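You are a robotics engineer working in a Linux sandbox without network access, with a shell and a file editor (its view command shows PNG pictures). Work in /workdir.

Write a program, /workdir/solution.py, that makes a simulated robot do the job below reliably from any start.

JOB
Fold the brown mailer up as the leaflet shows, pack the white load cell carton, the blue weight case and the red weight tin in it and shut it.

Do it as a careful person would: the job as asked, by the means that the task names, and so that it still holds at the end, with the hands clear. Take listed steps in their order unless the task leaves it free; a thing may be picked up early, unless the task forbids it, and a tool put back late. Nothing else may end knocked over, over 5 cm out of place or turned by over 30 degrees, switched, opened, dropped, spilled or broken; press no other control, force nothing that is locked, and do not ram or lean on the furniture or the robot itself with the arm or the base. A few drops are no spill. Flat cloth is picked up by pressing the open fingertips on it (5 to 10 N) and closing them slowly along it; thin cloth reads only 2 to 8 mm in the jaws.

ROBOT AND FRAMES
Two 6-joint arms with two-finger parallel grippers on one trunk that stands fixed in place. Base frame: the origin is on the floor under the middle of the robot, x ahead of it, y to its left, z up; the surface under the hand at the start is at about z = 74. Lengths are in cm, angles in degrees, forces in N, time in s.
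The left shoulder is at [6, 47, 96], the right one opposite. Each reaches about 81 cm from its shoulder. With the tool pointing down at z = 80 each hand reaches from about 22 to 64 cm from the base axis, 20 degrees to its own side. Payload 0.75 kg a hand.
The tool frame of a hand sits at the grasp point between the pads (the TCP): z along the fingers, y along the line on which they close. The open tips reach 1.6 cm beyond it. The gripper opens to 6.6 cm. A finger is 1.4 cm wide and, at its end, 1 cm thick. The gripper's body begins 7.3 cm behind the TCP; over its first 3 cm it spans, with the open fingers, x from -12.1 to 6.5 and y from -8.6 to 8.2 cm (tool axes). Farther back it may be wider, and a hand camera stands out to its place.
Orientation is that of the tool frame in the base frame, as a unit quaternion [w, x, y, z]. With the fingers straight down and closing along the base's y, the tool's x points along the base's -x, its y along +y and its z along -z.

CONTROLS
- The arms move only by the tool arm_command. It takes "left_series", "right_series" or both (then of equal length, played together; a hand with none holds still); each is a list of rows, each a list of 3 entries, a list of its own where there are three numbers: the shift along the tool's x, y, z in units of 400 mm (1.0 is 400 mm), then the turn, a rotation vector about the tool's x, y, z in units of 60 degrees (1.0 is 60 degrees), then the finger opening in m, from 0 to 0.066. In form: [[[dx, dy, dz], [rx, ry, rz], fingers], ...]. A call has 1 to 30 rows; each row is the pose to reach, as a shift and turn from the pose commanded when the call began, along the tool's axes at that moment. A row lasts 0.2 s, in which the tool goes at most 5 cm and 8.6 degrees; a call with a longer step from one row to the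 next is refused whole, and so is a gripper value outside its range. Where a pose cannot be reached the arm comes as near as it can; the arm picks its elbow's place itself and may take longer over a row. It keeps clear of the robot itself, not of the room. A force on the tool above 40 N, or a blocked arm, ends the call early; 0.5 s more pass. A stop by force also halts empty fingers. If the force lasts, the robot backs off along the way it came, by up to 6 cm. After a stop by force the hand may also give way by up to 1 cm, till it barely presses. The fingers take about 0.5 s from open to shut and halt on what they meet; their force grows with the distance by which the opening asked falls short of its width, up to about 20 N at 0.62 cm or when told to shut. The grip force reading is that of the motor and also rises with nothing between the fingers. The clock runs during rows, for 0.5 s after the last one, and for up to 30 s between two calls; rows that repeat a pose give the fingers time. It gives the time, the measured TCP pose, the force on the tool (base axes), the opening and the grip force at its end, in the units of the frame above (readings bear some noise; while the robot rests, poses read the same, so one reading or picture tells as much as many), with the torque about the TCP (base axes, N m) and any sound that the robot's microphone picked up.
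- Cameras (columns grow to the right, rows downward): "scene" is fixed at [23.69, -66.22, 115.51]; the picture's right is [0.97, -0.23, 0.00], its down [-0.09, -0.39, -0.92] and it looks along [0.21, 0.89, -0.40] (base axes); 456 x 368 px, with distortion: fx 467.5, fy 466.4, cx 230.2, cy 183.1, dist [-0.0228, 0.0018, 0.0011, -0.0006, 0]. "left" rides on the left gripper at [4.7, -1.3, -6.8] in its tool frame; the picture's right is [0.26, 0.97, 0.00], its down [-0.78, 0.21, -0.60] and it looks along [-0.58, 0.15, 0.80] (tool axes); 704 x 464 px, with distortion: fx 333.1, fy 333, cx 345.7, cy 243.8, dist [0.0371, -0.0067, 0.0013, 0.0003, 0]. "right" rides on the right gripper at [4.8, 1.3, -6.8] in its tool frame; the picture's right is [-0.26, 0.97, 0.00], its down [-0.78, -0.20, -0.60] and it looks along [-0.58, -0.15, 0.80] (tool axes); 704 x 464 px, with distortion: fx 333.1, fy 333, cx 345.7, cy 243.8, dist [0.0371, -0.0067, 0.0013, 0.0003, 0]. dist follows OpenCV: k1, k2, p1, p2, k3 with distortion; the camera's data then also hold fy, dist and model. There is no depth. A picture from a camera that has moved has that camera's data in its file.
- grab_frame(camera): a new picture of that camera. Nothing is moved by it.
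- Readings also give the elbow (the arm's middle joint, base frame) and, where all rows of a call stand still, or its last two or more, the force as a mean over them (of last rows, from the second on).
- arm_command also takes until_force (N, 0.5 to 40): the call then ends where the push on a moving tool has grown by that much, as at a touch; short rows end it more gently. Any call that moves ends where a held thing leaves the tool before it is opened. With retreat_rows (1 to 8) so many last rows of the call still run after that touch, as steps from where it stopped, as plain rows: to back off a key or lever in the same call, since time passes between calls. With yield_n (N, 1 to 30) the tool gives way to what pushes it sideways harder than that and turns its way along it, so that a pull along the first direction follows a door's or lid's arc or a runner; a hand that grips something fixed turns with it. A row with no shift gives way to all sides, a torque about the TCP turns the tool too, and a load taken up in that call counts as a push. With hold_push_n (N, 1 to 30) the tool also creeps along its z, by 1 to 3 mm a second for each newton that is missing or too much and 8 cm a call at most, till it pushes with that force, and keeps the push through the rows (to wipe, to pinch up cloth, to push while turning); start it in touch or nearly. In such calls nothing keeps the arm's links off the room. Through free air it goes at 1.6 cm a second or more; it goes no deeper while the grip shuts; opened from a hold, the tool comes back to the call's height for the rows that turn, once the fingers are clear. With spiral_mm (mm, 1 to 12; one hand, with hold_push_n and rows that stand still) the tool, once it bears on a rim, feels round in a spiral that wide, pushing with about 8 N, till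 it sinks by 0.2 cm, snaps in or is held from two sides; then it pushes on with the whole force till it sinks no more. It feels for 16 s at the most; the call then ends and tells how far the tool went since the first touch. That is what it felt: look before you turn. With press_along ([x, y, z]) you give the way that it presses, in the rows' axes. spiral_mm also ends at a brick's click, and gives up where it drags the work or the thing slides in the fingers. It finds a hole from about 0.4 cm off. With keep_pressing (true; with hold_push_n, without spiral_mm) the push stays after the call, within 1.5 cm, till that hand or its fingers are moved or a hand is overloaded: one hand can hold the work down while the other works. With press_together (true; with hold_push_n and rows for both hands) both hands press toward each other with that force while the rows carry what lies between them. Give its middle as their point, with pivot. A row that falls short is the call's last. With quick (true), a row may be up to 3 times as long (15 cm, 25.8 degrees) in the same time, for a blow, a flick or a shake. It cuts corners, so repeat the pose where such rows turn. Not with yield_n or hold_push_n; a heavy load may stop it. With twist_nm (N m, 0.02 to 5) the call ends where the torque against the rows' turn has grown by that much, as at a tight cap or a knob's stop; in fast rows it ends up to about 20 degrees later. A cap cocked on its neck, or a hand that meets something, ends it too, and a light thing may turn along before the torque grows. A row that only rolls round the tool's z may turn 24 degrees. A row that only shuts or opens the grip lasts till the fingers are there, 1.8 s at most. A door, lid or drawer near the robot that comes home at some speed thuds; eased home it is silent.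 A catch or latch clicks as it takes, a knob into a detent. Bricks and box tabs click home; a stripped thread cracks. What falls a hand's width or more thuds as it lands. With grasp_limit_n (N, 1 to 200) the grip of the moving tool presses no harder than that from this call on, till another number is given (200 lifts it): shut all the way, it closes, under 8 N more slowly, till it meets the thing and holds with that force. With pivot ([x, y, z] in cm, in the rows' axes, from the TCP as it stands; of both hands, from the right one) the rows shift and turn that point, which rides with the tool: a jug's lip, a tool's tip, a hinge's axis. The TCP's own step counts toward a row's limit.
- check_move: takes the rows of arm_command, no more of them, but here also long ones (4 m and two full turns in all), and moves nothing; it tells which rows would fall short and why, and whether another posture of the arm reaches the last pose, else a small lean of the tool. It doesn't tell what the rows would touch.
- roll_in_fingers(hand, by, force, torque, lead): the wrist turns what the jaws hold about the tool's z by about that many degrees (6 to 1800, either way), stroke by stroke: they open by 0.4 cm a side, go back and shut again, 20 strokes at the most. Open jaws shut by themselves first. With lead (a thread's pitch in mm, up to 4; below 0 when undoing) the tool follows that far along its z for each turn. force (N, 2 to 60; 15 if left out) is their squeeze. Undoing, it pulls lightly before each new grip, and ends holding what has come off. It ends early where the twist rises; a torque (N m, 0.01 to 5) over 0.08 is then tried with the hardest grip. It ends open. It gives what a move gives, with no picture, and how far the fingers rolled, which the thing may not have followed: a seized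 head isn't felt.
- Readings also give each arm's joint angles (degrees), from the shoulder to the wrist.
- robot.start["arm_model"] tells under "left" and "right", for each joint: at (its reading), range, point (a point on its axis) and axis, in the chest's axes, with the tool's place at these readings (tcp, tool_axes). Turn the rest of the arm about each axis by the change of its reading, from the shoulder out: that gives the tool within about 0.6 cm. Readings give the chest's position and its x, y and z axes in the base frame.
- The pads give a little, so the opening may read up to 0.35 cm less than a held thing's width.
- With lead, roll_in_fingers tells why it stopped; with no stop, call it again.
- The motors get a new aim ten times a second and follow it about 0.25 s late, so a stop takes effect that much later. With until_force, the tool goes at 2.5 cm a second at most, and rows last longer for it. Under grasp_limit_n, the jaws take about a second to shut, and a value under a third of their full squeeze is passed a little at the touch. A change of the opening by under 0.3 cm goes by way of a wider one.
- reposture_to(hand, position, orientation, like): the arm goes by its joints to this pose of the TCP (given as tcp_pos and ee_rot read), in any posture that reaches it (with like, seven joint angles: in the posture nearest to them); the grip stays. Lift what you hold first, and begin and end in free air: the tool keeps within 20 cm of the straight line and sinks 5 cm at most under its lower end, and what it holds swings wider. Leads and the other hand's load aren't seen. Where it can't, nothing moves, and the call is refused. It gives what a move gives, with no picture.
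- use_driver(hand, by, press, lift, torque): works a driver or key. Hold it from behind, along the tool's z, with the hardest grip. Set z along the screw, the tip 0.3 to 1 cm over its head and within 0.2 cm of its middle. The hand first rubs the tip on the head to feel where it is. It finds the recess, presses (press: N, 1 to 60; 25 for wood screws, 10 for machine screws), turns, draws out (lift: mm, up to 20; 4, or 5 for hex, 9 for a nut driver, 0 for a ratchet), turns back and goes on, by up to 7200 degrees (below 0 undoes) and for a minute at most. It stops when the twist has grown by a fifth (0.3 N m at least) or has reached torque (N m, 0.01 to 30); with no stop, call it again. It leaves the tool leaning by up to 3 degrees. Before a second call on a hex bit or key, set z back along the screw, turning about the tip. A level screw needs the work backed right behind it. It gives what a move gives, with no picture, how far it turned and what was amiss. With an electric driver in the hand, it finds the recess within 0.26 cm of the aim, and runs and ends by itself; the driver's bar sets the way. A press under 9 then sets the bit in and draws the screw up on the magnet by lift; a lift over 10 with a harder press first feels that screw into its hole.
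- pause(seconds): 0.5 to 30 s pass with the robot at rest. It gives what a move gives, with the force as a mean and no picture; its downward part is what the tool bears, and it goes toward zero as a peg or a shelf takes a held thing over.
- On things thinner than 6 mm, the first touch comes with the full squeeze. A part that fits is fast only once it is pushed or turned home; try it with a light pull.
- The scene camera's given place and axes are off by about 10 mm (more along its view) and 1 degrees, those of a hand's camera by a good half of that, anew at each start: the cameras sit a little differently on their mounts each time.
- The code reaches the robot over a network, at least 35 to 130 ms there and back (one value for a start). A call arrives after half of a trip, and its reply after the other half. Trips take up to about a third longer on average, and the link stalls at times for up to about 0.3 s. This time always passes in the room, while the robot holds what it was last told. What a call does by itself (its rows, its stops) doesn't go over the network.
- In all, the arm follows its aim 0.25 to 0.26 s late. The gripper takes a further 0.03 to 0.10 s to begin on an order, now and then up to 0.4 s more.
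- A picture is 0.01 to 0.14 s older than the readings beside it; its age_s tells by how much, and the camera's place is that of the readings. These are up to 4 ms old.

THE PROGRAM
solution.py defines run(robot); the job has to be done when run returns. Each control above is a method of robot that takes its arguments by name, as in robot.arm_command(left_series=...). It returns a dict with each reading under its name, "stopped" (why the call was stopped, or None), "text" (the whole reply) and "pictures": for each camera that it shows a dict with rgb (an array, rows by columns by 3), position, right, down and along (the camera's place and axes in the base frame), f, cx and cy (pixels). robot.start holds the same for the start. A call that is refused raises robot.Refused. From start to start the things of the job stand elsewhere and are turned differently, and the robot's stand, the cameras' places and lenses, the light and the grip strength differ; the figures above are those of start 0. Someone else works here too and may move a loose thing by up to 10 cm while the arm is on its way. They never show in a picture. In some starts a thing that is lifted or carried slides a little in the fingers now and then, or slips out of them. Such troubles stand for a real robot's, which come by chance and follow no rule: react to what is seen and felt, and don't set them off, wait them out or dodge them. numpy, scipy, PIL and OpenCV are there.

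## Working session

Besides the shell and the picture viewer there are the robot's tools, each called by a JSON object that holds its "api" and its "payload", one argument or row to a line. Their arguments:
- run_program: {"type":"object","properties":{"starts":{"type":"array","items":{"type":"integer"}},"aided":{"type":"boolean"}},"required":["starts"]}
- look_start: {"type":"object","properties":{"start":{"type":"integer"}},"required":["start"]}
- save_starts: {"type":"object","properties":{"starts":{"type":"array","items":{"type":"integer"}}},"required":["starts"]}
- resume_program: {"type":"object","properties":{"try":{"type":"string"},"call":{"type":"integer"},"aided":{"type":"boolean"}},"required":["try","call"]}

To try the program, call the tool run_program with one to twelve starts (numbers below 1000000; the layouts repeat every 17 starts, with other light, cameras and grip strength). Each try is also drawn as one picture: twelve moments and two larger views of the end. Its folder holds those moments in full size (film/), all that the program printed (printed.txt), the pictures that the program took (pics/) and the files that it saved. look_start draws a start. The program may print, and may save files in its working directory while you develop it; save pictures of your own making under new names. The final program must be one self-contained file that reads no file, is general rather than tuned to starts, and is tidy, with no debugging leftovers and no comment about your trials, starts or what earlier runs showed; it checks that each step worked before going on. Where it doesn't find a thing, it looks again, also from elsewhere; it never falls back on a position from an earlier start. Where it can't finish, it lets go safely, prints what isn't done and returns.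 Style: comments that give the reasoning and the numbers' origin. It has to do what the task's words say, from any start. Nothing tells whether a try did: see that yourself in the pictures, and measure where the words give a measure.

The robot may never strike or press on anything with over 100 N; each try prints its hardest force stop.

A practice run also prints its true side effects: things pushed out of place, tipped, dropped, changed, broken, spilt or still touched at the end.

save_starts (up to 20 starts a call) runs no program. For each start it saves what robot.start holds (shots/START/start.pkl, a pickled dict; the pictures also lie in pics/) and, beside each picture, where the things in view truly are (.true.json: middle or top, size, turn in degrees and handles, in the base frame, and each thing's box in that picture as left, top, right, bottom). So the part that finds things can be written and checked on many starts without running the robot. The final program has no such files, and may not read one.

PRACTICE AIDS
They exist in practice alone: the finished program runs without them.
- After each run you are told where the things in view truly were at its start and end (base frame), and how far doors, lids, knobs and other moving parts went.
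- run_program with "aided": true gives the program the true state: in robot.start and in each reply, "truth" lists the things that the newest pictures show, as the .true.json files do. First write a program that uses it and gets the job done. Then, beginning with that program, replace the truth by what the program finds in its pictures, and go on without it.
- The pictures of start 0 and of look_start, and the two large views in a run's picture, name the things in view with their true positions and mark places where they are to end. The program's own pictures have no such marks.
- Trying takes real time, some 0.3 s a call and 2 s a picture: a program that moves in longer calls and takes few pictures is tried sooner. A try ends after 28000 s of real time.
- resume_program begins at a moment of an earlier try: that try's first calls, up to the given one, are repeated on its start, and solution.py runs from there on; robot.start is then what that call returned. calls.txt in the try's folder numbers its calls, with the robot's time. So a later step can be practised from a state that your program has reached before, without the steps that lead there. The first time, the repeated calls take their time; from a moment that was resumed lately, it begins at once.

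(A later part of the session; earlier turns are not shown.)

```bash
cd /workdir; cat src/50_vision.py
```

```text
# ---------------------------------------------------------------------------------------------- pictures

def ramp(value, low, high):
    return np.clip((value - low) / (high - low), 0, 1)


def sample(image, uv):
    """The image's values at sub-pixel places, and 0 outside it."""
    return ndimage.map_coordinates(image, [uv[..., 1], uv[..., 0]], order=1, mode='constant')


class Eye:
    """A pinhole camera at a pose in the base frame."""

    def __init__(self, lens, size, camera):
        self.lens, self.size, self.camera = lens, size, camera

    def project(self, points):
        local = (points - self.camera[:3, 3]) @ self.camera[:3, :3]
        return local[..., :2] / np.maximum(local[..., 2:], 1) * self.lens.diagonal()[:2] + self.lens[:2, 2]

    def slope(self, points, normals):
        """How fast each point's image moves along its normal as the point moves (pixels per cm)."""
        uv = self.project(points)
        return np.stack([((self.project(points + d / 100) - uv) * normals).sum(-1) * 100 for d in np.eye(3)], -1)

    def paint(self, corners, splits, scale=1):
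        """The silhouette of convex polygons, scale times smaller than the picture."""
        mask = np.zeros((self.size[1] // scale, self.size[0] // scale), np.uint8)
        for polygon in np.split((((self.project(corners) + 0.5) / scale - 0.5) * 16).astype(np.int32), splits):
            cv2.fillConvexPoly(mask, polygon, 1, shift=4)
        return mask

    def shadow(self, centres, radii):
        """The part of the picture that these balls hide."""
        mask = np.zeros(self.size[::-1], np.uint8)
        depths = (centres - self.camera[:3, 3]) @ self.camera[:3, 2]
        for uv, depth, radius in zip(self.project(centres), depths, radii):
            if depth > radius + 1:
                cv2.circle(mask, uv.astype(int).tolist(), int(self.lens[0, 0] * radius / depth), 1, -1)
        return mask

    def ground(self, uv, z=TABLE):
        """Where the pixels' rays meet the level z; rays above the horizon end far away."""
        rays = np.c_[(uv - self.lens[:2, 2]) / self.lens.diagonal()[:2], np.ones(len(uv))] @ self.camera[:3, :3].T
        return self.camera[:3, 3] + rays * (z - self.camera[2, 3]) / np.minimum(rays[:, 2:], -0.01)


def hues(rgb):
    """Log ratios of the colour channels, which keep their value in shade: red to blue, and green to these two."""
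    r, g, b = np.moveaxis(np.log(rgb), -1, 0)
    return r - b, g - (r + b) / 2


def white_balance(rgb):
    """The channels' gains that give the mat, the greenest large thing in view, its true hues of 0 and 0.17."""
    warm, green = (hue[rgb[..., 1] > 50] for hue in hues(cv2.blur(rgb, (7, 7))))
    dull = abs(warm) < 0.5
    greenest = dull & (green >= np.quantile(green[dull], 0.9))
    mat = (abs(warm - np.median(warm[greenest])) < 0.1) & (green > np.median(green[greenest]) - 0.06)
    warm, green = np.median(warm[mat]), np.median(green[mat])
    return np.exp([green - 0.17 - warm / 2, 0, green - 0.17 + warm / 2]).astype(np.float32)


class View(Eye):
    """A hand camera's picture, freed of distortion and colour cast and sorted into colours.

    The log ratio of red to blue is 0.4 to 0.9 on the card and under 0.2 on the mat, the robot and white things.
    """

    def __init__(self, picture, arm):
        lens = np.array([[picture['f'], 0, picture['cx']], [0, picture['fy'], picture['cy']], [0, 0, 1]])
        rgb = cv2.undistort(picture['rgb'], lens, np.asarray(picture['dist'], float))
        axes = Rotation.from_matrix(np.c_[picture['right'], picture['down'], picture['along']]).as_matrix()
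        self.hand, self.grip = arm.hand, arm.grip
        self.q = solve(arm.hand, pose(picture['position'], axes) @ inv(MOUNT[arm.hand]))
        super().__init__(lens, rgb.shape[1::-1], arm.place(self.q) @ arm.mount)
        rgb = cv2.GaussianBlur(rgb.astype(np.float32), (0, 0), 0.8) + 4
        if arm.gains is None:
            arm.gains = white_balance(rgb)
        rgb = np.minimum(rgb * arm.gains, 259 * arm.gains.min())  # overexposed white has to stay white
        self.light, (warm, green) = rgb[..., 1], hues(rgb)
        red, blue = warm / 2 - green, -warm / 2 - green  # each against green
        self.card = ramp(warm, 0.14, 0.42) * (red > 0.17 * warm - 0.1 * (warm < 0.42)) * (red < 0.72 * warm)
        self.card *= self.light > 12
        self.mat = ((green > 0.094) & (abs(warm) < 0.2) & (red < -0.05)).astype(np.float32)
        self.red = ramp(red, 0.3, 0.6) * (red > 0.72 * warm)
        self.blue = ramp(-warm, 0.35, 0.7) * (blue > 0.15)
        lit_mat = (self.mat > 0) & (self.light > 50)
        mat_light = np.median(self.light[lit_mat]) if lit_mat.mean() > 0.02 else 110
        grey = (1 - self.mat) * (abs(warm) < 0.22) * (abs(green) < 0.2)
        self.white = (grey * ramp(self.light / mat_light, 0.6, 0.8)).astype(np.float32)
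        self.dark = np.maximum(grey - self.white, self.light <= 12).astype(np.float32)  # the robot, mostly
        # Evidence for the mailer's silhouette; the robot may hide anything, so it counts neither way.
        self.evidence = self.card - self.mat - self.white
        self.coarse = cv2.resize(self.evidence, (self.size[0] // 2, self.size[1] // 2), interpolation=cv2.INTER_AREA)

    def level(self, image, low, high, step, z=TABLE):
        """The image as a map of the level z, indexed by x and y from low to high."""
        x, y = np.meshgrid(*[np.arange(a, b, step) for a, b in zip(low, high)], indexing='ij')
        points = np.stack([x, y, np.full(x.shape, z)], -1)
        ahead = unit(points - self.camera[:3, 3]) @ self.camera[:3, 2] > 0.3
        return (sample(image, self.project(points)) * ahead).astype(np.float32)

    def crossings(self, inside, uv, normals, radius, hiding):
        """How far along each normal the inside class ends, and whether it ends there in plain sight."""
        offsets = np.arange(-radius - 3, radius + 4.0)
        places = uv[:, None] + normals[:, None] * offsets[:, None]
        profile, hidden = sample(inside, places), 1 - sample(1 - hiding, places)
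        n = len(offsets) - 7
        before, after = profile[:, 3:3 + n], profile[:, 4:4 + n]
        ends = ((before >= 0.5) & (after < 0.5) & (profile[:, :n] + profile[:, 1:n + 1] > 1.1)
                & (profile[:, 6:6 + n] + profile[:, 7:] < 0.7) & (hidden[:, 6:6 + n] + hidden[:, 7:] < 0.8))
        found = offsets[3:3 + n] + (before - 0.5) / np.maximum(before - after, 1e-6)
        nearest = np.where(ends, abs(found), np.inf).argmin(1)
        rows = np.arange(len(uv))
        return np.where(ends.any(1), found[rows, nearest], 0), ends.any(1)

    def finger_crossings(self, uv, normals, radius):
        """Likewise for the steepest rise from a dark finger to a lighter background."""
        offsets = np.arange(-radius - 3, radius + 3.1, 0.5)
        profile = sample(self.light, uv[:, None] + normals[:, None] * offsets[:, None])
        inner, outer = profile[:, :-12], profile[:, 12:]
        rise = np.log((profile[:, 8:-4] + 1) / (profile[:, 4:-8] + 1)) * ((inner < 70) & (outer > inner + 30))
        found = offsets[6:-6][(rise * (1 - 0.2 * abs(offsets[6:-6]) / radius)).argmax(1)]
        steepness, middles = np.maximum(np.diff(profile), 0) ** 2 + 1e-9, offsets[1:] - 0.25
        for _ in range(2):
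            found = np.average(np.broadcast_to(middles, steepness.shape), 1,
                               steepness * (abs(middles - found[:, None]) < 2.6))
        return found, rise.max(1) > 0.22


def settle(jacobian, offsets, prior, pull, scale):
    """One Gauss-Newton step on edge offsets with outliers weighted down: the step, information and weights.

    Neighbouring edge points share their errors, so each counts as if it were good to 1.5 pixels only.
    """
    weights = np.ones(len(offsets))
    for width in (4, 2, 1, 1):
        information = jacobian.T @ (jacobian * weights[:, None]) / max(1.5, scale) ** 2
        step = np.linalg.solve(information + prior, jacobian.T @ (weights * offsets) / max(1.5, scale) ** 2 + pull)
        weights = 1 / (1 + ((offsets - jacobian @ step) / (scale * width)) ** 2) ** 2
    return step, information, weights


def camera_jacobian(camera, points, slopes):
    """How the edge offsets change with a twist of the camera."""
    return -np.c_[np.radians(np.cross(points - camera[:3, 3], slopes)) @ camera[:3, :3], slopes @ camera[:3, :3]]


def outward(eye, points, directions, inner):
    """The images of edge points, and the edge's normals there that lead away from the inner points."""
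    uv = eye.project(points)
    normals = unit(eye.project(points + directions / 20) - uv)[:, ::-1] * vec(1, -1)
    return uv, normals * np.sign(((uv - eye.project(inner)) * normals).sum(1))[:, None]


# ---------------------------------------------------------------------------------------------- the mailer in pictures

SWAY = vec(0.15, 0.15, 0.15, 0.08, 0.08, 0.08)  # a calibrated camera's twist from where it is thought to be


def rim_table():
    rims = [along_outline(panel.outline, 0.5) for panel in PANELS.values()]
    owner = np.concatenate([np.full(len(points), k) for k, (points, _) in enumerate(rims)])
    points, directions = (np.pad(np.vstack(part), ((0, 0), (0, 1))) for part in zip(*rims))
    centres = np.array([(*panel.outline.mean(0), CARD / 2) for panel in PANELS.values()])
    return owner, points, directions, centres[owner]


def carried_by(name):
    return [] if name == 'base' else carried_by(PANELS[name].parent) + [name]


RIM_PANEL, RIM_POINTS, RIM_DIRECTIONS, RIM_CENTRES = rim_table()
CARRIES = np.array([[crease in carried_by(name) for crease in CREASES] for name in PANELS])
FACES = [(k, np.c_[panel.outline, np.full(len(panel.outline), z)])
         for k, panel in enumerate(PANELS.values()) for z in (0, CARD)]
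FACE_PANEL = np.concatenate([np.full(len(corners), k) for k, corners in FACES])
FACE_CORNERS = np.vstack([corners for _, corners in FACES])
FACE_SPLITS = np.cumsum([len(corners) for _, corners in FACES])[:-1]


def face_corners(panel_poses):
    F = np.array(list(panel_poses.values()))[FACE_PANEL]
    return np.einsum('nij,nj->ni', F[:, :3, :3], FACE_CORNERS) + F[:, :3, 3]


def silhouette(eye, mailer):
    """Points on the mailer's outline in the picture: pixels, normals, and how they move along these with
    the mailer's state (place and creases) and with a twist of the camera."""
    panel_poses = mailer.frames()
    F = np.array(list(panel_poses.values()))[RIM_PANEL]
    low, directions, inner = (np.einsum('nij,nj->ni', F[:, :3, :3], v) for v in (RIM_POINTS, RIM_DIRECTIONS, RIM_CENTRES))
    low, inner, across = low + F[:, :3, 3], inner + F[:, :3, 3], F[:, :3, 2] * CARD
    uv, normals = outward(eye, low + across / 2, directions, inner)
    # Of the card's two faces, the one that sticks out farther makes the outline.
    upper = ((eye.project(low + across) - uv) * normals).sum(1) > 0
    points = low + across * upper[:, None]
    uv = eye.project(points)
    mask = eye.paint(face_corners(panel_poses), FACE_SPLITS)
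    keep = ((sample(mask, uv + 2.5 * normals) == 0) & (sample(mask, uv + 6 * normals) == 0)
            & (uv > 4).all(1) & (uv < vec(*eye.size) - 5).all(1))
    points, uv, normals = points[keep], uv[keep], normals[keep]
    slopes = eye.slope(points, normals)
    screws = [(mailer.pose[:3, 3], EZ)] + [(apply(panel_poses[name], PANELS[name].hinge),
                                            panel_poses[name][:3, :3] @ PANELS[name].axis) for name in CREASES]
    turns = np.radians(np.stack([np.cross(points - hinge, slopes) @ axis for hinge, axis in screws], 1))
    turns[:, 1:] *= CARRIES[RIM_PANEL[keep]]
    return uv, normals, np.c_[slopes[:, :2], turns], camera_jacobian(eye.camera, points, slopes)


def fit_outline(mailer, views, expected, spread, sway, radii):
    """Move the mailer and, within sway, the cameras until its outline lies on the card's edges.

    Returns the information that the edges gave, and the share of the outline in plain sight that they fit.
    """
    size = len(spread)
    prior = np.diag(np.r_[spread, np.tile(sway, len(views))] ** -2.0)
    cameras, twists = [view.camera for view in views], np.zeros((len(views), 6))
    for radius in radii:
        rows, offsets, in_sight = [], [], 0
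        for k, view in enumerate(views):
            uv, normals, by_state, by_camera = silhouette(view, mailer)
            found, good = view.crossings(view.card, uv, normals, radius, view.dark)
            rows.append(np.c_[by_state, np.pad(by_camera, ((0, 0), (6 * k, 6 * (len(views) - 1 - k))))][good])
            offsets.append(found[good])
            in_sight += (good | (sample(view.dark, uv + 4 * normals) + sample(view.dark, uv - 4 * normals) < 0.5)).sum()
        pull = prior @ np.r_[expected - mailer.state, -twists.ravel()]
        step, information, weights = settle(np.vstack(rows), np.concatenate(offsets), prior, pull, max(1.2, radius / 3))
        mailer.state, twists = mailer.state + step[:size], twists + step[size:].reshape(-1, 6)
        for view, camera, correction in zip(views, cameras, twists):
            view.camera = camera @ twist(correction)
    return information, (weights > 0.25).sum() / max(in_sight, 60)


def overlap(mailer, views):
    """The evidence for card that the mailer's silhouette covers; 30 coarse pixels make about a square cm."""
    corners = face_corners(mailer.frames())
    return sum(view.coarse[view.paint(corners, FACE_SPLITS, 2) > 0].sum() for view in views) / 30


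def track(mailer, views, expected, spread):
    """Fit the mailer to the views. Returns how uncertain each quantity still is, and the outline's share that fits.

    Edges only pull from close by, so each uncertain quantity is first tried over its whole range, parents
    before their flaps. A flap may then cover for an error of its parent, so a parent is also tried with its
    flaps put back, and there are three rounds.
    """
    def score(state):
        mailer.state = state
        return overlap(mailer, views) - (((state - expected) / spread) ** 2).sum() * 0.7

    size, cameras = len(spread), [view.camera for view in views]
    loose = np.flatnonzero(spread > np.r_[0.2, 0.2, 1, np.full(len(CREASES), 3)])
    rivals = np.zeros(size)
    for stage in range(3):
        best = mailer.state
        for k in np.r_[loose[loose < 6], loose] if stage == 0 else loose[loose >= 3]:
            centre = expected[k] if k >= 3 else best[k]
            values = np.r_[best[k], centre + np.linspace(-3, 3, 13 if k < 3 else 25) * spread[k]]
            flaps = np.r_[[False] * 3, CARRIES[1:, k - 3]] if k >= 3 else np.zeros(size, bool)
            bases = [best, np.where(flaps, expected, best)][:1 + (flaps[loose].sum() > 1)]
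            states = np.array([np.where(np.arange(size) == k, value, base) for base in bases for value in values])
            scores = np.array([score(state) for state in states])
            best = states[scores.argmax()]
            # A flap seen edge on or against other card fits about as well at other angles.
            rivals[k] = np.average((states[:, k] - best[k]) ** 2, weights=np.exp((scores - scores.max()) / 1.5)) ** 0.5
        mailer.state = best
        for view, camera in zip(views, cameras):
            view.camera = camera
        information, share = fit_outline(mailer, views, expected, spread, SWAY, (12, 6, 4) if stage < 2 else (5, 3, 3))
    rivals[:3] = 0
    return np.maximum(doubts(information, spread), rivals), share


def recognise(mailer, views, guesses, spread):
    """Track the mailer from each guessed state that is not plainly wrong, and keep the fit that covers most card."""
    cameras, fits, place, bar = [view.camera for view in views], [], guesses[0][:3], -np.inf
    for guess in guesses:
        mailer.state = np.r_[place, guess[3:]]
        if overlap(mailer, views) > bar:
            doubt, share = track(mailer, views, guess, spread)
            fits.append((overlap(mailer, views) + 30 * share, mailer.state, doubt, share))
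            if len(fits) == 1 and share > 0.66:
                place = mailer.place
                mailer.state = np.r_[place, guess[3:]]
                bar = overlap(mailer, views) - 10
            for view, camera in zip(views, cameras):
                view.camera = camera
    _, mailer.state, doubt, share = max(fits, key=lambda fit: fit[0])
    return doubt, share


def regain(mailer, views):
    """Search 14 cm and 45 degrees round the mailer's last place for where it covers most card."""
    def score(place):
        mailer.place = place
        return overlap(mailer, views)

    shifts = itertools.product(range(-14, 15, 2), range(-14, 15, 2), range(-45, 46, 15))
    mailer.place = max(mailer.place + np.array(list(shifts)), key=score)


def doubts(information, spread):
    """The standard deviations that are left of spread after edges with this information."""
    sways = np.resize(SWAY, len(information) - len(spread))
    return np.sqrt(np.linalg.inv(information + np.diag(np.r_[spread, sways] ** -2.0)).diagonal()[:len(spread)])


def find_blank(view):
    """The place of the flat blank by a search of the whole table, and how much of it shows there."""
    step, low, reach = 0.5, vec(-5, -50), 60
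    evidence = view.level(view.evidence, low, (95, 80), step)
    best = (0, None)
    for heading in range(-180, 180, 4):
        template = np.zeros((2 * reach + 1,) * 2, np.float32)
        for panel in PANELS.values():
            corners = panel.outline @ turn(EZ * heading)[:2, :2].T / step + reach
            cv2.fillConvexPoly(template, (corners[:, ::-1] * 16).astype(np.int32), 1, shift=4)
        # The leaflet and the table's rim are brown too, so card that goes on past the outline counts against it.
        margin = cv2.dilate(template, np.ones((9, 9))) - template
        score = cv2.matchTemplate(evidence, template - margin / 2, cv2.TM_CCORR) / (template.sum() + margin.sum() / 2)
        cell = np.unravel_index(score.argmax(), score.shape)
        best = max(best, (score[cell], (*(low + (vec(*cell) + reach) * step), heading)), key=lambda pair: pair[0])
    return best[1], best[0]


# ---------------------------------------------------------------------------------------------- calibration

def finger_edges(grip):
    """Points and directions on the two long edges and the end of each open finger, and a point inside it."""
    runs = [((-0.146, -0.028, 0), (-0.345, 0.092, -1), np.linspace(0.25, 2.8, 12)),
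            ((0.818, 0.091, 0), (0.209, 0.408, -1), np.linspace(0.2, 2.0, 12)),
            ((0.336, -0.005, -0.026), (1, 0.022, 0.041), np.linspace(-0.35, 0.35, 6))]
    edges = np.array([(vec(*start) + vec(*way) * s + EY * grip / 2, way, (0.336, grip / 2 + 0.3, -1.2))
                      for start, way, lengths in runs for s in lengths])
    return np.moveaxis(np.vstack([edges, edges * vec(1, -1, 1)]), 1, 0)


def fit_mount(views):
    """The camera's twist on its mount, from the dark fingers' outline in its pictures, and its information."""
    prior = np.diag(vec(0.4, 0.4, 0.6, 0.4, 0.4, 0.7) ** -2)
    correction = np.zeros(6)
    for radius in (45, 30, 15, 8, 4, 3):
        rows, offsets = [], []
        for view in views:
            eye = Eye(view.lens, view.size, MOUNT[view.hand] @ twist(correction))
            points, directions, inner = finger_edges(view.grip)
            uv, normals = outward(eye, points, directions, inner)
            offset, good = view.finger_crossings(uv, normals, radius)
            rows.append(camera_jacobian(eye.camera, points, eye.slope(points, normals))[good])
            offsets.append(offset[good])
        step, information, _ = settle(np.vstack(rows), np.concatenate(offsets), prior, -prior @ correction,
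                                      max(0.8, radius / 4))
        correction += step
    return correction, information * 4 / len(views) + prior


Sighting = namedtuple('Sighting', 'hand q camera root rest')  # camera in the blank's frame; rest numbers its places


def calibrate(arms, mounts, sightings, places):
    """Fit each arm's joint offsets, base and camera mount, and the blank's places, to the sightings."""
    middle = shift(35, 0, TABLE)
    hands, q, cameras, weights, rests = (np.array(column) for column in zip(*sightings))

    def unpack(x):
        for k, arm in enumerate(arms.values()):
            offset, base, mount = x[18 * k:18 * k + 18].reshape(3, 6)
            arm.offset, arm.base, arm.mount = offset, middle @ twist(base) @ inv(middle), MOUNT[arm.hand] @ twist(mount)
        return x[36:].reshape(-1, 3)

    def misfits(x):
        blank = np.array([flat_pose(*place) for place in unpack(x)])[list(rests)]
        told = np.where(np.equal(hands, 'left')[:, None, None], *[arm.place(q) @ arm.mount for arm in arms.values()])
        errors = np.linalg.inv(blank @ cameras) @ told
        return np.einsum('nij,nj->ni', weights, np.c_[turn_of(errors[:, :3, :3]), errors[:, :3, 3]])

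    def residuals(x):
        # The joints read up to 3 degrees off, and a shoulder stands some 0.5 degrees and 0.5 cm off.
        priors = [np.r_[x[18 * k:18 * k + 12] / np.repeat([2.0, 0.5], 6), roots[hand] @ (x[18 * k + 12:18 * k + 18] - mean)]
                  for k, (hand, (mean, _)) in enumerate(mounts.items())]
        return np.r_[misfits(x).ravel(), np.concatenate(priors), (x[36:] - np.ravel(places)) / 20]

    roots = {hand: np.linalg.cholesky(information).T for hand, (_, information) in mounts.items()}
    start = np.concatenate([np.r_[arm.offset, np.zeros(6), mounts[hand][0]] for hand, arm in arms.items()] + list(places))
    x = least_squares(residuals, start, loss='soft_l1', f_scale=2, x_scale='jac', max_nfev=25).x
    return np.linalg.norm(misfits(x), axis=1), list(unpack(x))
```

```bash
cd /workdir; cat src/55_table.py; sed -n 60,105p src/30_mailer.py; cat dev/ed.py; cat dev/off.py; cat dev/hooks.py | head -120
```

```text
# ---------------------------------------------------------------------------------------------- the table

ITEM_HEIGHT = 1.7
BEARINGS = np.array([cos_sin(angle) for angle in range(0, 360, 10)])
FINGER_CORNERS = np.array([(x * wide, y * thick, -back) for back, wide, thick in ((0, 0.7, 0.9), (2, 1.3, 1.0))
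                           for x in (-1, 1) for y in (-1, 1)])

Grip = namedtuple('Grip', 'pose width lean skew')  # the hand's pose in the item's frame


def support(R, normal):
    """How far from a plane with this normal the tips' frame lies when the shut fingers, turned by R, touch it."""
    return -(FINGER_CORNERS @ R.T @ normal).min()


class Item:
    """One of the things to pack, and where it was last seen: x, y and the heading of its length."""

    def __init__(self, name, colour, length, width, rounding, slot):
        self.name, self.colour, self.length, self.width, self.slot = name, colour, length, width, slot
        self.outline = np.sign(BEARINGS.round(3)) * (vec(length, width) / 2 - rounding) + BEARINGS * rounding
        self.headings = range(0, 360, 15 if length == width else 180)  # turns that make no difference
        self.packed_by = length if length < 6 else width  # the span that leaves the fingers room in the box
        self.place, self.level = None, 0.0  # level: how far above the table it stands

    def pose(self):
        return shift(0, 0, self.level) @ flat_pose(*self.place)

    def prism(self, low=0.0, high=ITEM_HEIGHT):
        return np.vstack([np.c_[self.outline, np.full(len(self.outline), z)] for z in (low, high)])

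    def points(self):
        return apply(self.pose(), cover(cv2.convexHull(self.outline.astype(np.float32))[:, 0], (0.6, 1.5), 0.7))

    def grips(self, most_lean, skews=(0,)):
        """Ways to hold it through its middle. The hand leans about the closing line, so the pads stay flat.

        A long thing that lies across the line of reach may have to be taken askew.
        """
        spans = [(0, self.width)] + [(90, self.length)] * (self.width < self.length < 6)
        grips = []
        for (across, width), heading, skew, lean in itertools.product(
                spans, self.headings, skews if self.length > 6 else (0,), range(-most_lean, most_lean + 1, 6)):
            R = turn(EZ * (across + heading + skew)) @ tool(0, lean, 180)
            depth = (ITEM_HEIGHT / 2 - support(R, EZ) - 0.2) / -R[2, 2]  # the tips stay 0.2 above the ground
            grips.append(Grip(pose(EZ * ITEM_HEIGHT / 2 + R[:, 2] * depth, R), width, abs(lean), abs(skew)))
        return grips

    def cargo(self, grip):
        """Balls that cover it, in the frame of the tips that hold it."""
        centres = apply(inv(grip.pose), np.c_[self.outline[::3] * 0.8, np.full(12, ITEM_HEIGHT / 2)])
        return [np.c_[centres, np.full(12, 1.0)]]

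    def candidates(self, view):
        """The places of all blobs in the view that have this item's colour and size, each with its misfit."""
        mask = cv2.morphologyEx((getattr(view, self.colour) > 0.5).astype(np.uint8), cv2.MORPH_CLOSE, np.ones((3, 3)))
        prism = self.prism(self.level + 0.1, self.level + ITEM_HEIGHT)
        for contour in cv2.findContours(mask, cv2.RETR_LIST, cv2.CHAIN_APPROX_SIMPLE)[0]:
            hull = cv2.convexHull(contour)
            footprint = view.ground(hull[:, 0], TABLE + self.level + ITEM_HEIGHT * 0.7)[:, :2].astype(np.float32)
            distance = np.linalg.norm(np.r_[footprint.mean(0), TABLE] - view.camera[:3, 3])
            if distance > 55 or not 0.55 < cv2.contourArea(footprint) / (self.length * self.width) < 2:
                continue
            # All three have a white top or label, which tape rolls and spacers lack.
            inside = cv2.fillConvexPoly(np.zeros_like(mask), hull, 1)
            if view.white[inside > 0].mean() < (0.75 if self.colour == 'white' else 0.12):
                continue
            if self.colour == 'white' and (view.red + view.blue)[cv2.dilate(inside, np.ones((7, 7))) > 0].mean() > 0.08:
                continue
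            centre, sides, angle = cv2.minAreaRect(footprint)
            extents = (hull[:, 0] @ BEARINGS.T).max(0) + 0.5

            def misfits(place):
                reach = (view.project(apply(flat_pose(*place), prism)) @ BEARINGS.T).max(0)
                return (reach - extents) * distance / view.lens[0, 0]

            fit = least_squares(misfits, (*centre, angle + 90 * (sides[0] < sides[1])), loss='soft_l1', f_scale=0.2,
                                x_scale=(1, 1, 15))
            yield math.sqrt((fit.fun ** 2).mean()), fit.x

    def locate(self, views):
        """Take the place that fits best; a true sighting fits to 0.3 cm. Returns whether there was one."""
        found = [pair for view in views for pair in self.candidates(view) if pair[0] < 0.3]
        if found:
            self.place = min(found, key=lambda pair: pair[0])[1]
        return bool(found)


class Table:
    """Whatever else stands on the table: a block of cells that count as solid until a camera sees through them."""

    LOW, HIGH, LEVELS = (20, -62), (66, 62), (0.5, 2.0, 3.5, 5.0, 6.5)

    def __init__(self):
        self.cells = np.stack(np.meshgrid(*map(np.arange, self.LOW, self.HIGH), indexing='ij'), -1)
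        self.mat = np.zeros(self.cells.shape[:2], bool)
        self.solid = np.ones((len(self.LEVELS), *self.mat.shape), bool)

    def carve(self, view):
        """Free the cells through which the view shows the mat, as far as it is sharp enough for small parts."""
        clear = cv2.erode(cv2.dilate(view.mat, np.ones((3, 3))), np.ones((9, 9)))  # grain goes, small parts grow
        near = np.linalg.norm(self.cells - view.camera[:2, 3], axis=-1) < 42
        self.mat |= view.level(view.mat, self.LOW, self.HIGH, 1) > 0.9
        for solid, z in zip(self.solid, self.LEVELS):
            solid &= ~near | (view.level(clear, self.LOW, self.HIGH, 1, TABLE + z) < 0.9)

    def vacate(self, points):
        """Free the cells under a thing that is kept track of by itself."""
        self.solid[:, cKDTree(points[:, :2]).query(self.cells)[0] < 2.5] = False

    @property
    def edge(self):
        """The x of the mat's near edge."""
        return self.LOW[0] + np.argmax(self.mat.sum(1) > 25)

    def points(self):
        standing = np.logical_and.accumulate(self.solid) & (self.cells[..., 0] > self.edge + 1)
        return np.vstack([np.c_[self.cells[solid], np.full(solid.sum(), TABLE + z)]
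                          for solid, z in zip(standing, self.LEVELS)])
    return np.array(points), np.array(directions)


def cover(outline, heights, spacing=0.8):
    """Points spread over a polygon at each of the heights."""
    grid = itertools.product(*[np.arange(low, high, spacing) for low, high in zip(outline.min(0), outline.max(0))])
    inside = [p for p in grid if cv2.pointPolygonTest(outline.astype(np.float32), p, False) > 0]
    points = np.vstack([outline, along_outline(outline, spacing)[0], *inside])
    return np.vstack([np.c_[points, np.full(len(points), z)] for z in heights])


PANEL_POINTS = {name: cover(panel.outline, [CARD / 2]) for name, panel in PANELS.items()}


class Mailer:
    """Where the mailer is believed to be, and how far each crease is folded (inward counts up)."""

    def __init__(self, place):
        self.place = vec(*place)
        self.angles = dict.fromkeys(CREASES, 0.0)

    @property
    def state(self):
        return np.r_[self.place, list(self.angles.values())]

    @state.setter
    def state(self, values):
        self.place, self.angles = values[:3], dict(zip(CREASES, values[3:]))

    def guess(self, changes):
        return np.r_[self.place, list({**self.angles, **changes}.values())]

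    @property
    def pose(self):
        return flat_pose(*self.place)

    def at(self, p, R=np.eye(3)):
        return self.pose @ pose(p, R)

    def frames(self, changes=None):
        """The panels' poses in the base frame, with some creases at other angles if wanted."""
        M = self.pose
        return {name: M @ F for name, F in frames({**self.angles, **(changes or {})}).items()}

    def points(self, changes=None):
        return np.vstack([apply(F, PANEL_POINTS[name]) for name, F in self.frames(changes).items()])
def sub(f,a,b):
    f='/workdir/'+f; s=open(f).read(); assert s.count(a)==1,(f,s.count(a),a); open(f,'w').write(s.replace(a,b))
def between(f,a,b,new):
    f='/workdir/'+f; s=open(f).read(); i=s.index(a); j=s.index(b,i) if b else len(s); open(f,'w').write(s[:i]+new+s[j:])
import glob,pickle,time
exec(''.join(open(f).read() for f in sorted(glob.glob('/workdir/src/[0-9]*.py')))); STATES=[]; exec(open('/workdir/dev/hooks.py').read())
class Fake:
    Refused=ValueError
    def __init__(s): s.start=pickle.load(open('/workdir/shots/4/start.pkl','rb')); s.t=0; s.n=0
    def arm_command(s,**k):
        s.n+=1; s.t+=.5+.2*max(len(v) for v in k.values()); return {**s.start,'text':'','stopped':None,'time_s':s.t}
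    def pause(s,seconds): s.t+=seconds; return {**s.start,'time_s':s.t}
    def reposture_to(s,**k): return s.start
class Dry(Job):
    "kinematics only: everything works as planned"
    closed=0.3
    def joints(s,h): return s.arm[h].q
    def tip(s,h): return s.aim(h)
    def width(s,h): return s.arm[h].grip or s.closed
    def holds(s,h,g): return True
    def touch(s,h,T,f): return _touch(s,h,T,f)
    def pinch_wall(s,*a):
        s.closed=1; T=super().pinch_wall(*a); return T
    def release(s,*h): super().release(*h)
    def look(s,*n):
        s.mailer.angles.update(s.outcomes[0]); s.outcomes=[{}]
        s.best_view([OTHER[s.held.hand]] if s.held else HANDS,np.r_[1,1,3,[12 if k in n else 1 for k in CREASES]],np.r_[.2,.2,.8,np.full(16,4.)])
    def picture(s,h): return None
    def spot(s,i,v): return True
    def find(s,i): pass
    def fly(s,h,T,grip=None,*a,**k):
        g=s.arm[h].grip if grip is None else grip; c=s.space(h,g).clearance(s.arm[h].joints(T))[0]
        if c<1.0: print('     tight fly',h,round(c,1),traceback.extract_stack()[-2].name)
        return super().fly(h,T,grip,*a,**k)
    def play(s,series,free=False):
        for h,rows in series.items():
            m=joint_margin(s.arm[h].joints(np.array([r.pose for r in rows]))).min()
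            if m<2: print('     margin',h,round(m,1),[f.name for f in traceback.extract_stack()[-4:-1]])
        return super().play(series,free)
    def roomiest(s,hand,options,stages):
        room=np.min([s.space(hand,g,c).clearance(s.arm[hand].joints(np.array([p(o) for o in options])),('table','things')) for p,g,c in stages],0); print('     room',hand,room.round(1))
        return super().roomiest(hand,options,stages)
def offline(place,items=(),**ang):
    w=Dry(Fake()); w.mailer=Mailer(place); LONG={v:k for k,v in SHORT.items()}; w.mailer.angles.update({LONG[k]:v for k,v in ang.items()})
    w.lens=np.array([[333,0,345.7],[0,333,243.8],[0,0,1]]); w.size=(704,464); w.table.solid[:]=False; w.table.mat[2:]=True; w.table.solid[:2,7:34,:35]=True
    for it,p in zip(w.items,items): it.place=vec(*p)
    for h in HANDS: w.arm[h].q=solve(h,STAND_BY[h]); w.arm[h].command=STAND_BY[h]
    return w
BOX=dict(front=84,back=84,**{s+k:90 for s in 'LR' for k in('outer','top','inner','fear','bear')})

# ======================= DEV HOOKS
import pickle,base64,time,traceback
np.set_printoptions(suppress=True,linewidth=170,precision=2)
CAL={'left':([0.48,-0.1,-0.64-0.25,-1.23,2.44,-0.71],[-0.21,0.14,-0.29,0.53,-0.11,-0.08-0.2]),'right':([0.54,0.63,-0.71-0.12,-1.22,-1.33,1.99],[0.46,-0.11,-0.46,-0.54,0.17,0.27])}
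NAMES={'front wall':'front','back wall':'back','lid':'lid','tuck flap':'tuck'}
for _s in HANDS: NAMES.update({_s+' '+a:_s+' '+b for a,b in(('front ear','front ear'),('back ear','back ear'),('outer wall','outer'),('wall top','top'),('inner wall','inner'),('lid wing','wing'))})
SHORT={k:(k if ' ' not in k else k[0].upper()+k.split(' ',1)[1].replace('front ','f').replace('back ','b')) for k in CREASES}
class Spy:
    def __init__(s,r,n=0): s.r=r; s.n=n; s.start=r.start; s.Refused=r.Refused; s.ang={}; s.things={}; s.place=None; s.tilt=0; s.seen=set(); s.upd(r.start); s.pics=0; s.pt=0
    def upd(s,r):
        s.seen=set()
        for t in r.get('truth') or []:
            s.things[t['name']]=t
            if t['name']=='brown mailer': s.place=vec(*t['centre'][:2],wrap(t['yaw']+90)); s.tilt=t['tilt']
            elif 'now' in t and t['name'][13:] in NAMES: s.ang[NAMES[t['name'][13:]]]=t['now']; s.seen.add(NAMES[t['name'][13:]])
    def __getattr__(s,k):
        def f(**kw):
            s.n+=1; s.pics+=k=='grab_frame'; t=time.time(); r=getattr(s.r,k)(**kw); s.upd(r); s.pt+=(time.time()-t)*(k=='grab_frame')
            extra=[l for l in r['text'].split('\n') if l.startswith(('heard','stopped')) or 'out of reach' in l]
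            if extra: print('   !!',s.n,[e.replace('stopped in ','').replace('the force on the tool passed its limit','FORCE').replace('the held thing left the tool','left')[:34] for e in extra])
            return r
        return f
def say(w,label,h,keys=''):
    r=w.reply; s=w.robot; M=w.mailer.pose
    print(f"{r['time_s']:4.0f} {label:8s}",h[0],(inv(M)@w.tip(h))[:3,3].round(1),'e',(M[:3,:3].T@(w.tip(h)-w.aim(h))[:3,3]).round(1),'F',np.round(r[h+'_force']).astype(int),'g',round(w.width(h),2),round(r[h+'_gripper_force']),'o',np.round(r[OTHER[h]+'_force']).astype(int),'dM',None if s.place is None else (s.place-w.mailer.place).round(1),s.tilt,' '.join(f"{SHORT[k]}{'=' if k in s.seen else '~'}{v:.0f}" for k,v in s.ang.items() if SHORT[k] in keys.split()))
def sync(w):
    w.robot.grab_frame(camera='scene'); w.mailer.place=w.robot.place.copy(); w.mailer.angles.update(w.robot.ang)
def ckpt(w,name):
    d={k:v for k,v in w.__dict__.items() if k not in('robot','reply')}
    pickle.dump(dict(n=w.robot.n,ang=w.robot.ang,d=pickle.dumps(plain(d))),open(f'ck_{name}.pkl','wb')); print('CKPT',name,w.robot.n,'t',round(w.reply['time_s']),'pics',w.robot.pics,'cpu',round(time.process_time()))
def plain(o):
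    if isinstance(o,dict): return {k:plain(v) for k,v in o.items()}
    if isinstance(o,list): return [plain(v) for v in o]
    if type(o).__name__ in('Sighting','Hold'): return ('#',type(o).__name__,tuple(o))
    if type(o).__name__ in('Arm','Mailer','Item','Table'): return ('@',type(o).__name__,plain(o.__dict__))
    return o
def unplain(o):
    if isinstance(o,dict): return {k:unplain(v) for k,v in o.items()}
    if isinstance(o,list): return [unplain(v) for v in o]
    if isinstance(o,tuple) and len(o)==3 and isinstance(o[0],str):
        if o[0]=='#': return globals()[o[1]](*o[2])
        if o[0]=='@': x=object.__new__(globals()[o[1]]); x.__dict__.update(unplain(o[2])); return x
    return o
def resume(cls,robot):
    if not STATES or robot.start['time_s']<1: return cls(Spy(robot))
    st=min((pickle.loads(base64.b64decode(x)) for x in STATES),key=lambda st:sum(abs(unplain(pickle.loads(st['d']))['arm'][h].q-Hands(robot).joints(h)).sum() for h in HANDS)); w=cls(Spy(robot,st['n'])); w.robot.ang={**st['ang'],**w.robot.ang}; w.__dict__.update(unplain(pickle.loads(st['d']))); upgrade(w); return w
def upgrade(w):
    for a in w.arm.values(): a.__dict__.setdefault('gains',None)
    for i in w.items: i.packed_by=i.length if i.length<6 else i.width
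def items_line(w):
    out=[]
    for it in w.items:
        t=w.robot.things.get(it.name)
        out.append(f"{it.colour} {None if it.place is None else np.round(it.place,1)}"+('' if t is None or it.place is None else f" err{np.round(it.place[:2]-t['centre'][:2],1)}"))
    return ' '.join(out)
_look,_recognise,_touch=Worker.look,recognise,Worker.touch
SHARES=[]; DOUBT=[]
def recognise(m,v,g,s):
    d,sh=_recognise(m,v,g,s); SHARES.append(round(sh,2)); DOUBT[:]=[d]; return d,sh
def look(w,*names):
    SHARES.clear(); moved=set(names)|{k for o in w.outcomes for k in o}; v=_look(w,*names); s=w.robot; m=w.mailer
    bad=[k for k in CREASES if k in moved or (k in s.seen and abs(s.ang[k]-m.angles[k])>6)]
    print(f"  {w.reply['time_s']:4.0f} #{s.n} look",''.join(x.hand[0] for x in v),[float(x) for x in SHARES],DOUBT[0][:3].round(1),m.place.round(1),'' if s.place is None else (m.place-s.place).round(1),' '.join(f"{SHORT[k]} {m.angles[k]:.0f}"+(f"({DOUBT[0][3+CREASES.index(k)]:.0f})" if k in names else '')+(f"/{s.ang[k]:.0f}" if k in s.seen else '') for k in bad)); return v
def touch(w,h,T,f):
    R=_touch(w,h,T,f); print(f"   touch {h[0]} rise {R[2,3]-T[2,3]:.2f} e",(w.tip(h)-R)[:3,3].round(1),'Fz',round(w.reply[h+'_force'][2])); return R
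Worker.look,Worker.touch=look,touch
def draw_table(w,name='map.png'):
    t=w.table; h=np.logical_and.accumulate(t.solid).sum(0); im=np.dstack([h*50,h*50+t.mat*60,h*50]).clip(0,255).astype(np.uint8); im=cv2.resize(im,None,fx=6,fy=6,interpolation=cv2.INTER_NEAREST)
    for P,c in [(w.mailer.points(),(60,140,220))]+[(i.points(),(0,0,255)) for i in w.items if i.place is not None]:
        for p in P: cv2.circle(im,(int((p[1]-t.LOW[1]+.5)*6),int((p[0]-t.LOW[0]+.5)*6)),1,c,-1)
    cv2.line(im,(0,int((t.edge-20)*6)),(2000,int((t.edge-20)*6)),(255,0,0)); cv2.imwrite(name,im[::-1,::-1])
STAGES='survey make_room place_blank regauge back_wall front_wall ears sides place_box pack_all lid_flaps wings close'.split()
_carry=Job.carry
def carry(w,item,hand,grip,target):
    print(f'   carry {item.colour} {hand} lean {grip.lean} skew {grip.skew} w {grip.width}',item.place.round(1),'->',target[:2,3].round(1),round(heading_of(target))); _carry(w,item,hand,grip,target)
Job.carry=carry
_find=Job.find
def find(w,item): _find(w,item); print('   found',items_line(w).split(item.colour)[1][:44])
Job.find=find
def stages(robot,first='survey',last='close',prep=None):
    w=resume(Job,robot); t=time.time()
    if prep: prep(w)
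    try:
        for name in STAGES[STAGES.index(first):STAGES.index(last)+1]:
            getattr(w,name)()
            if name=='survey': print('mailer',w.mailer.place.round(2),len(w.sightings),len(w.rests),'edge',w.table.edge,items_line(w)); draw_table(w)
            ckpt(w,name)
    except Exception: print(traceback.format_exc()[-900:])
    print('real',round(time.time()-t),'pic time',round(w.robot.pt)); return w

def trace(method,keys,shot='scene'):
    "print the state after every play() inside that method"
    f=getattr(Job,method)
    def g(w,*a,**k):
        def play(series,free=False):
            names=[x.name for x in traceback.extract_stack()]
            try: return Hands.play(w,series,free)
            finally:
                if 'fly' not in names and 'touch' not in names:
                    h=list(series)[0]; say(w,[n for n in names[:-1] if n not in('work','move','jaws','rise')][-1][:6],h,keys)
        def look(*n):
            v=Worker.look(w,*n); w.robot.grab_frame(camera=shot); return v
        w.play=play; w.look=look; w.robot.grab_frame(camera=shot)
        try: return f(w,*a,**k)
        finally: del w.play,w.look
    setattr(Job,method,g)
def load(path):
    st=pickle.load(open(path,'rb')); w=Dry(Fake()); w.__dict__.update(unplain(pickle.loads(st['d']))); upgrade(w); return w

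def quiet(f):
    "run(robot) with its prints in log.txt"
    def run(robot):
        import sys; out=sys.stdout; sys.stdout=open('log.txt','w',buffering=1)
        try: f(robot)
        except Exception: print(traceback.format_exc()[-700:])
        sys.stdout=out; print(open('log.txt').read()[-60:])
    return run

def whole(robot):
```

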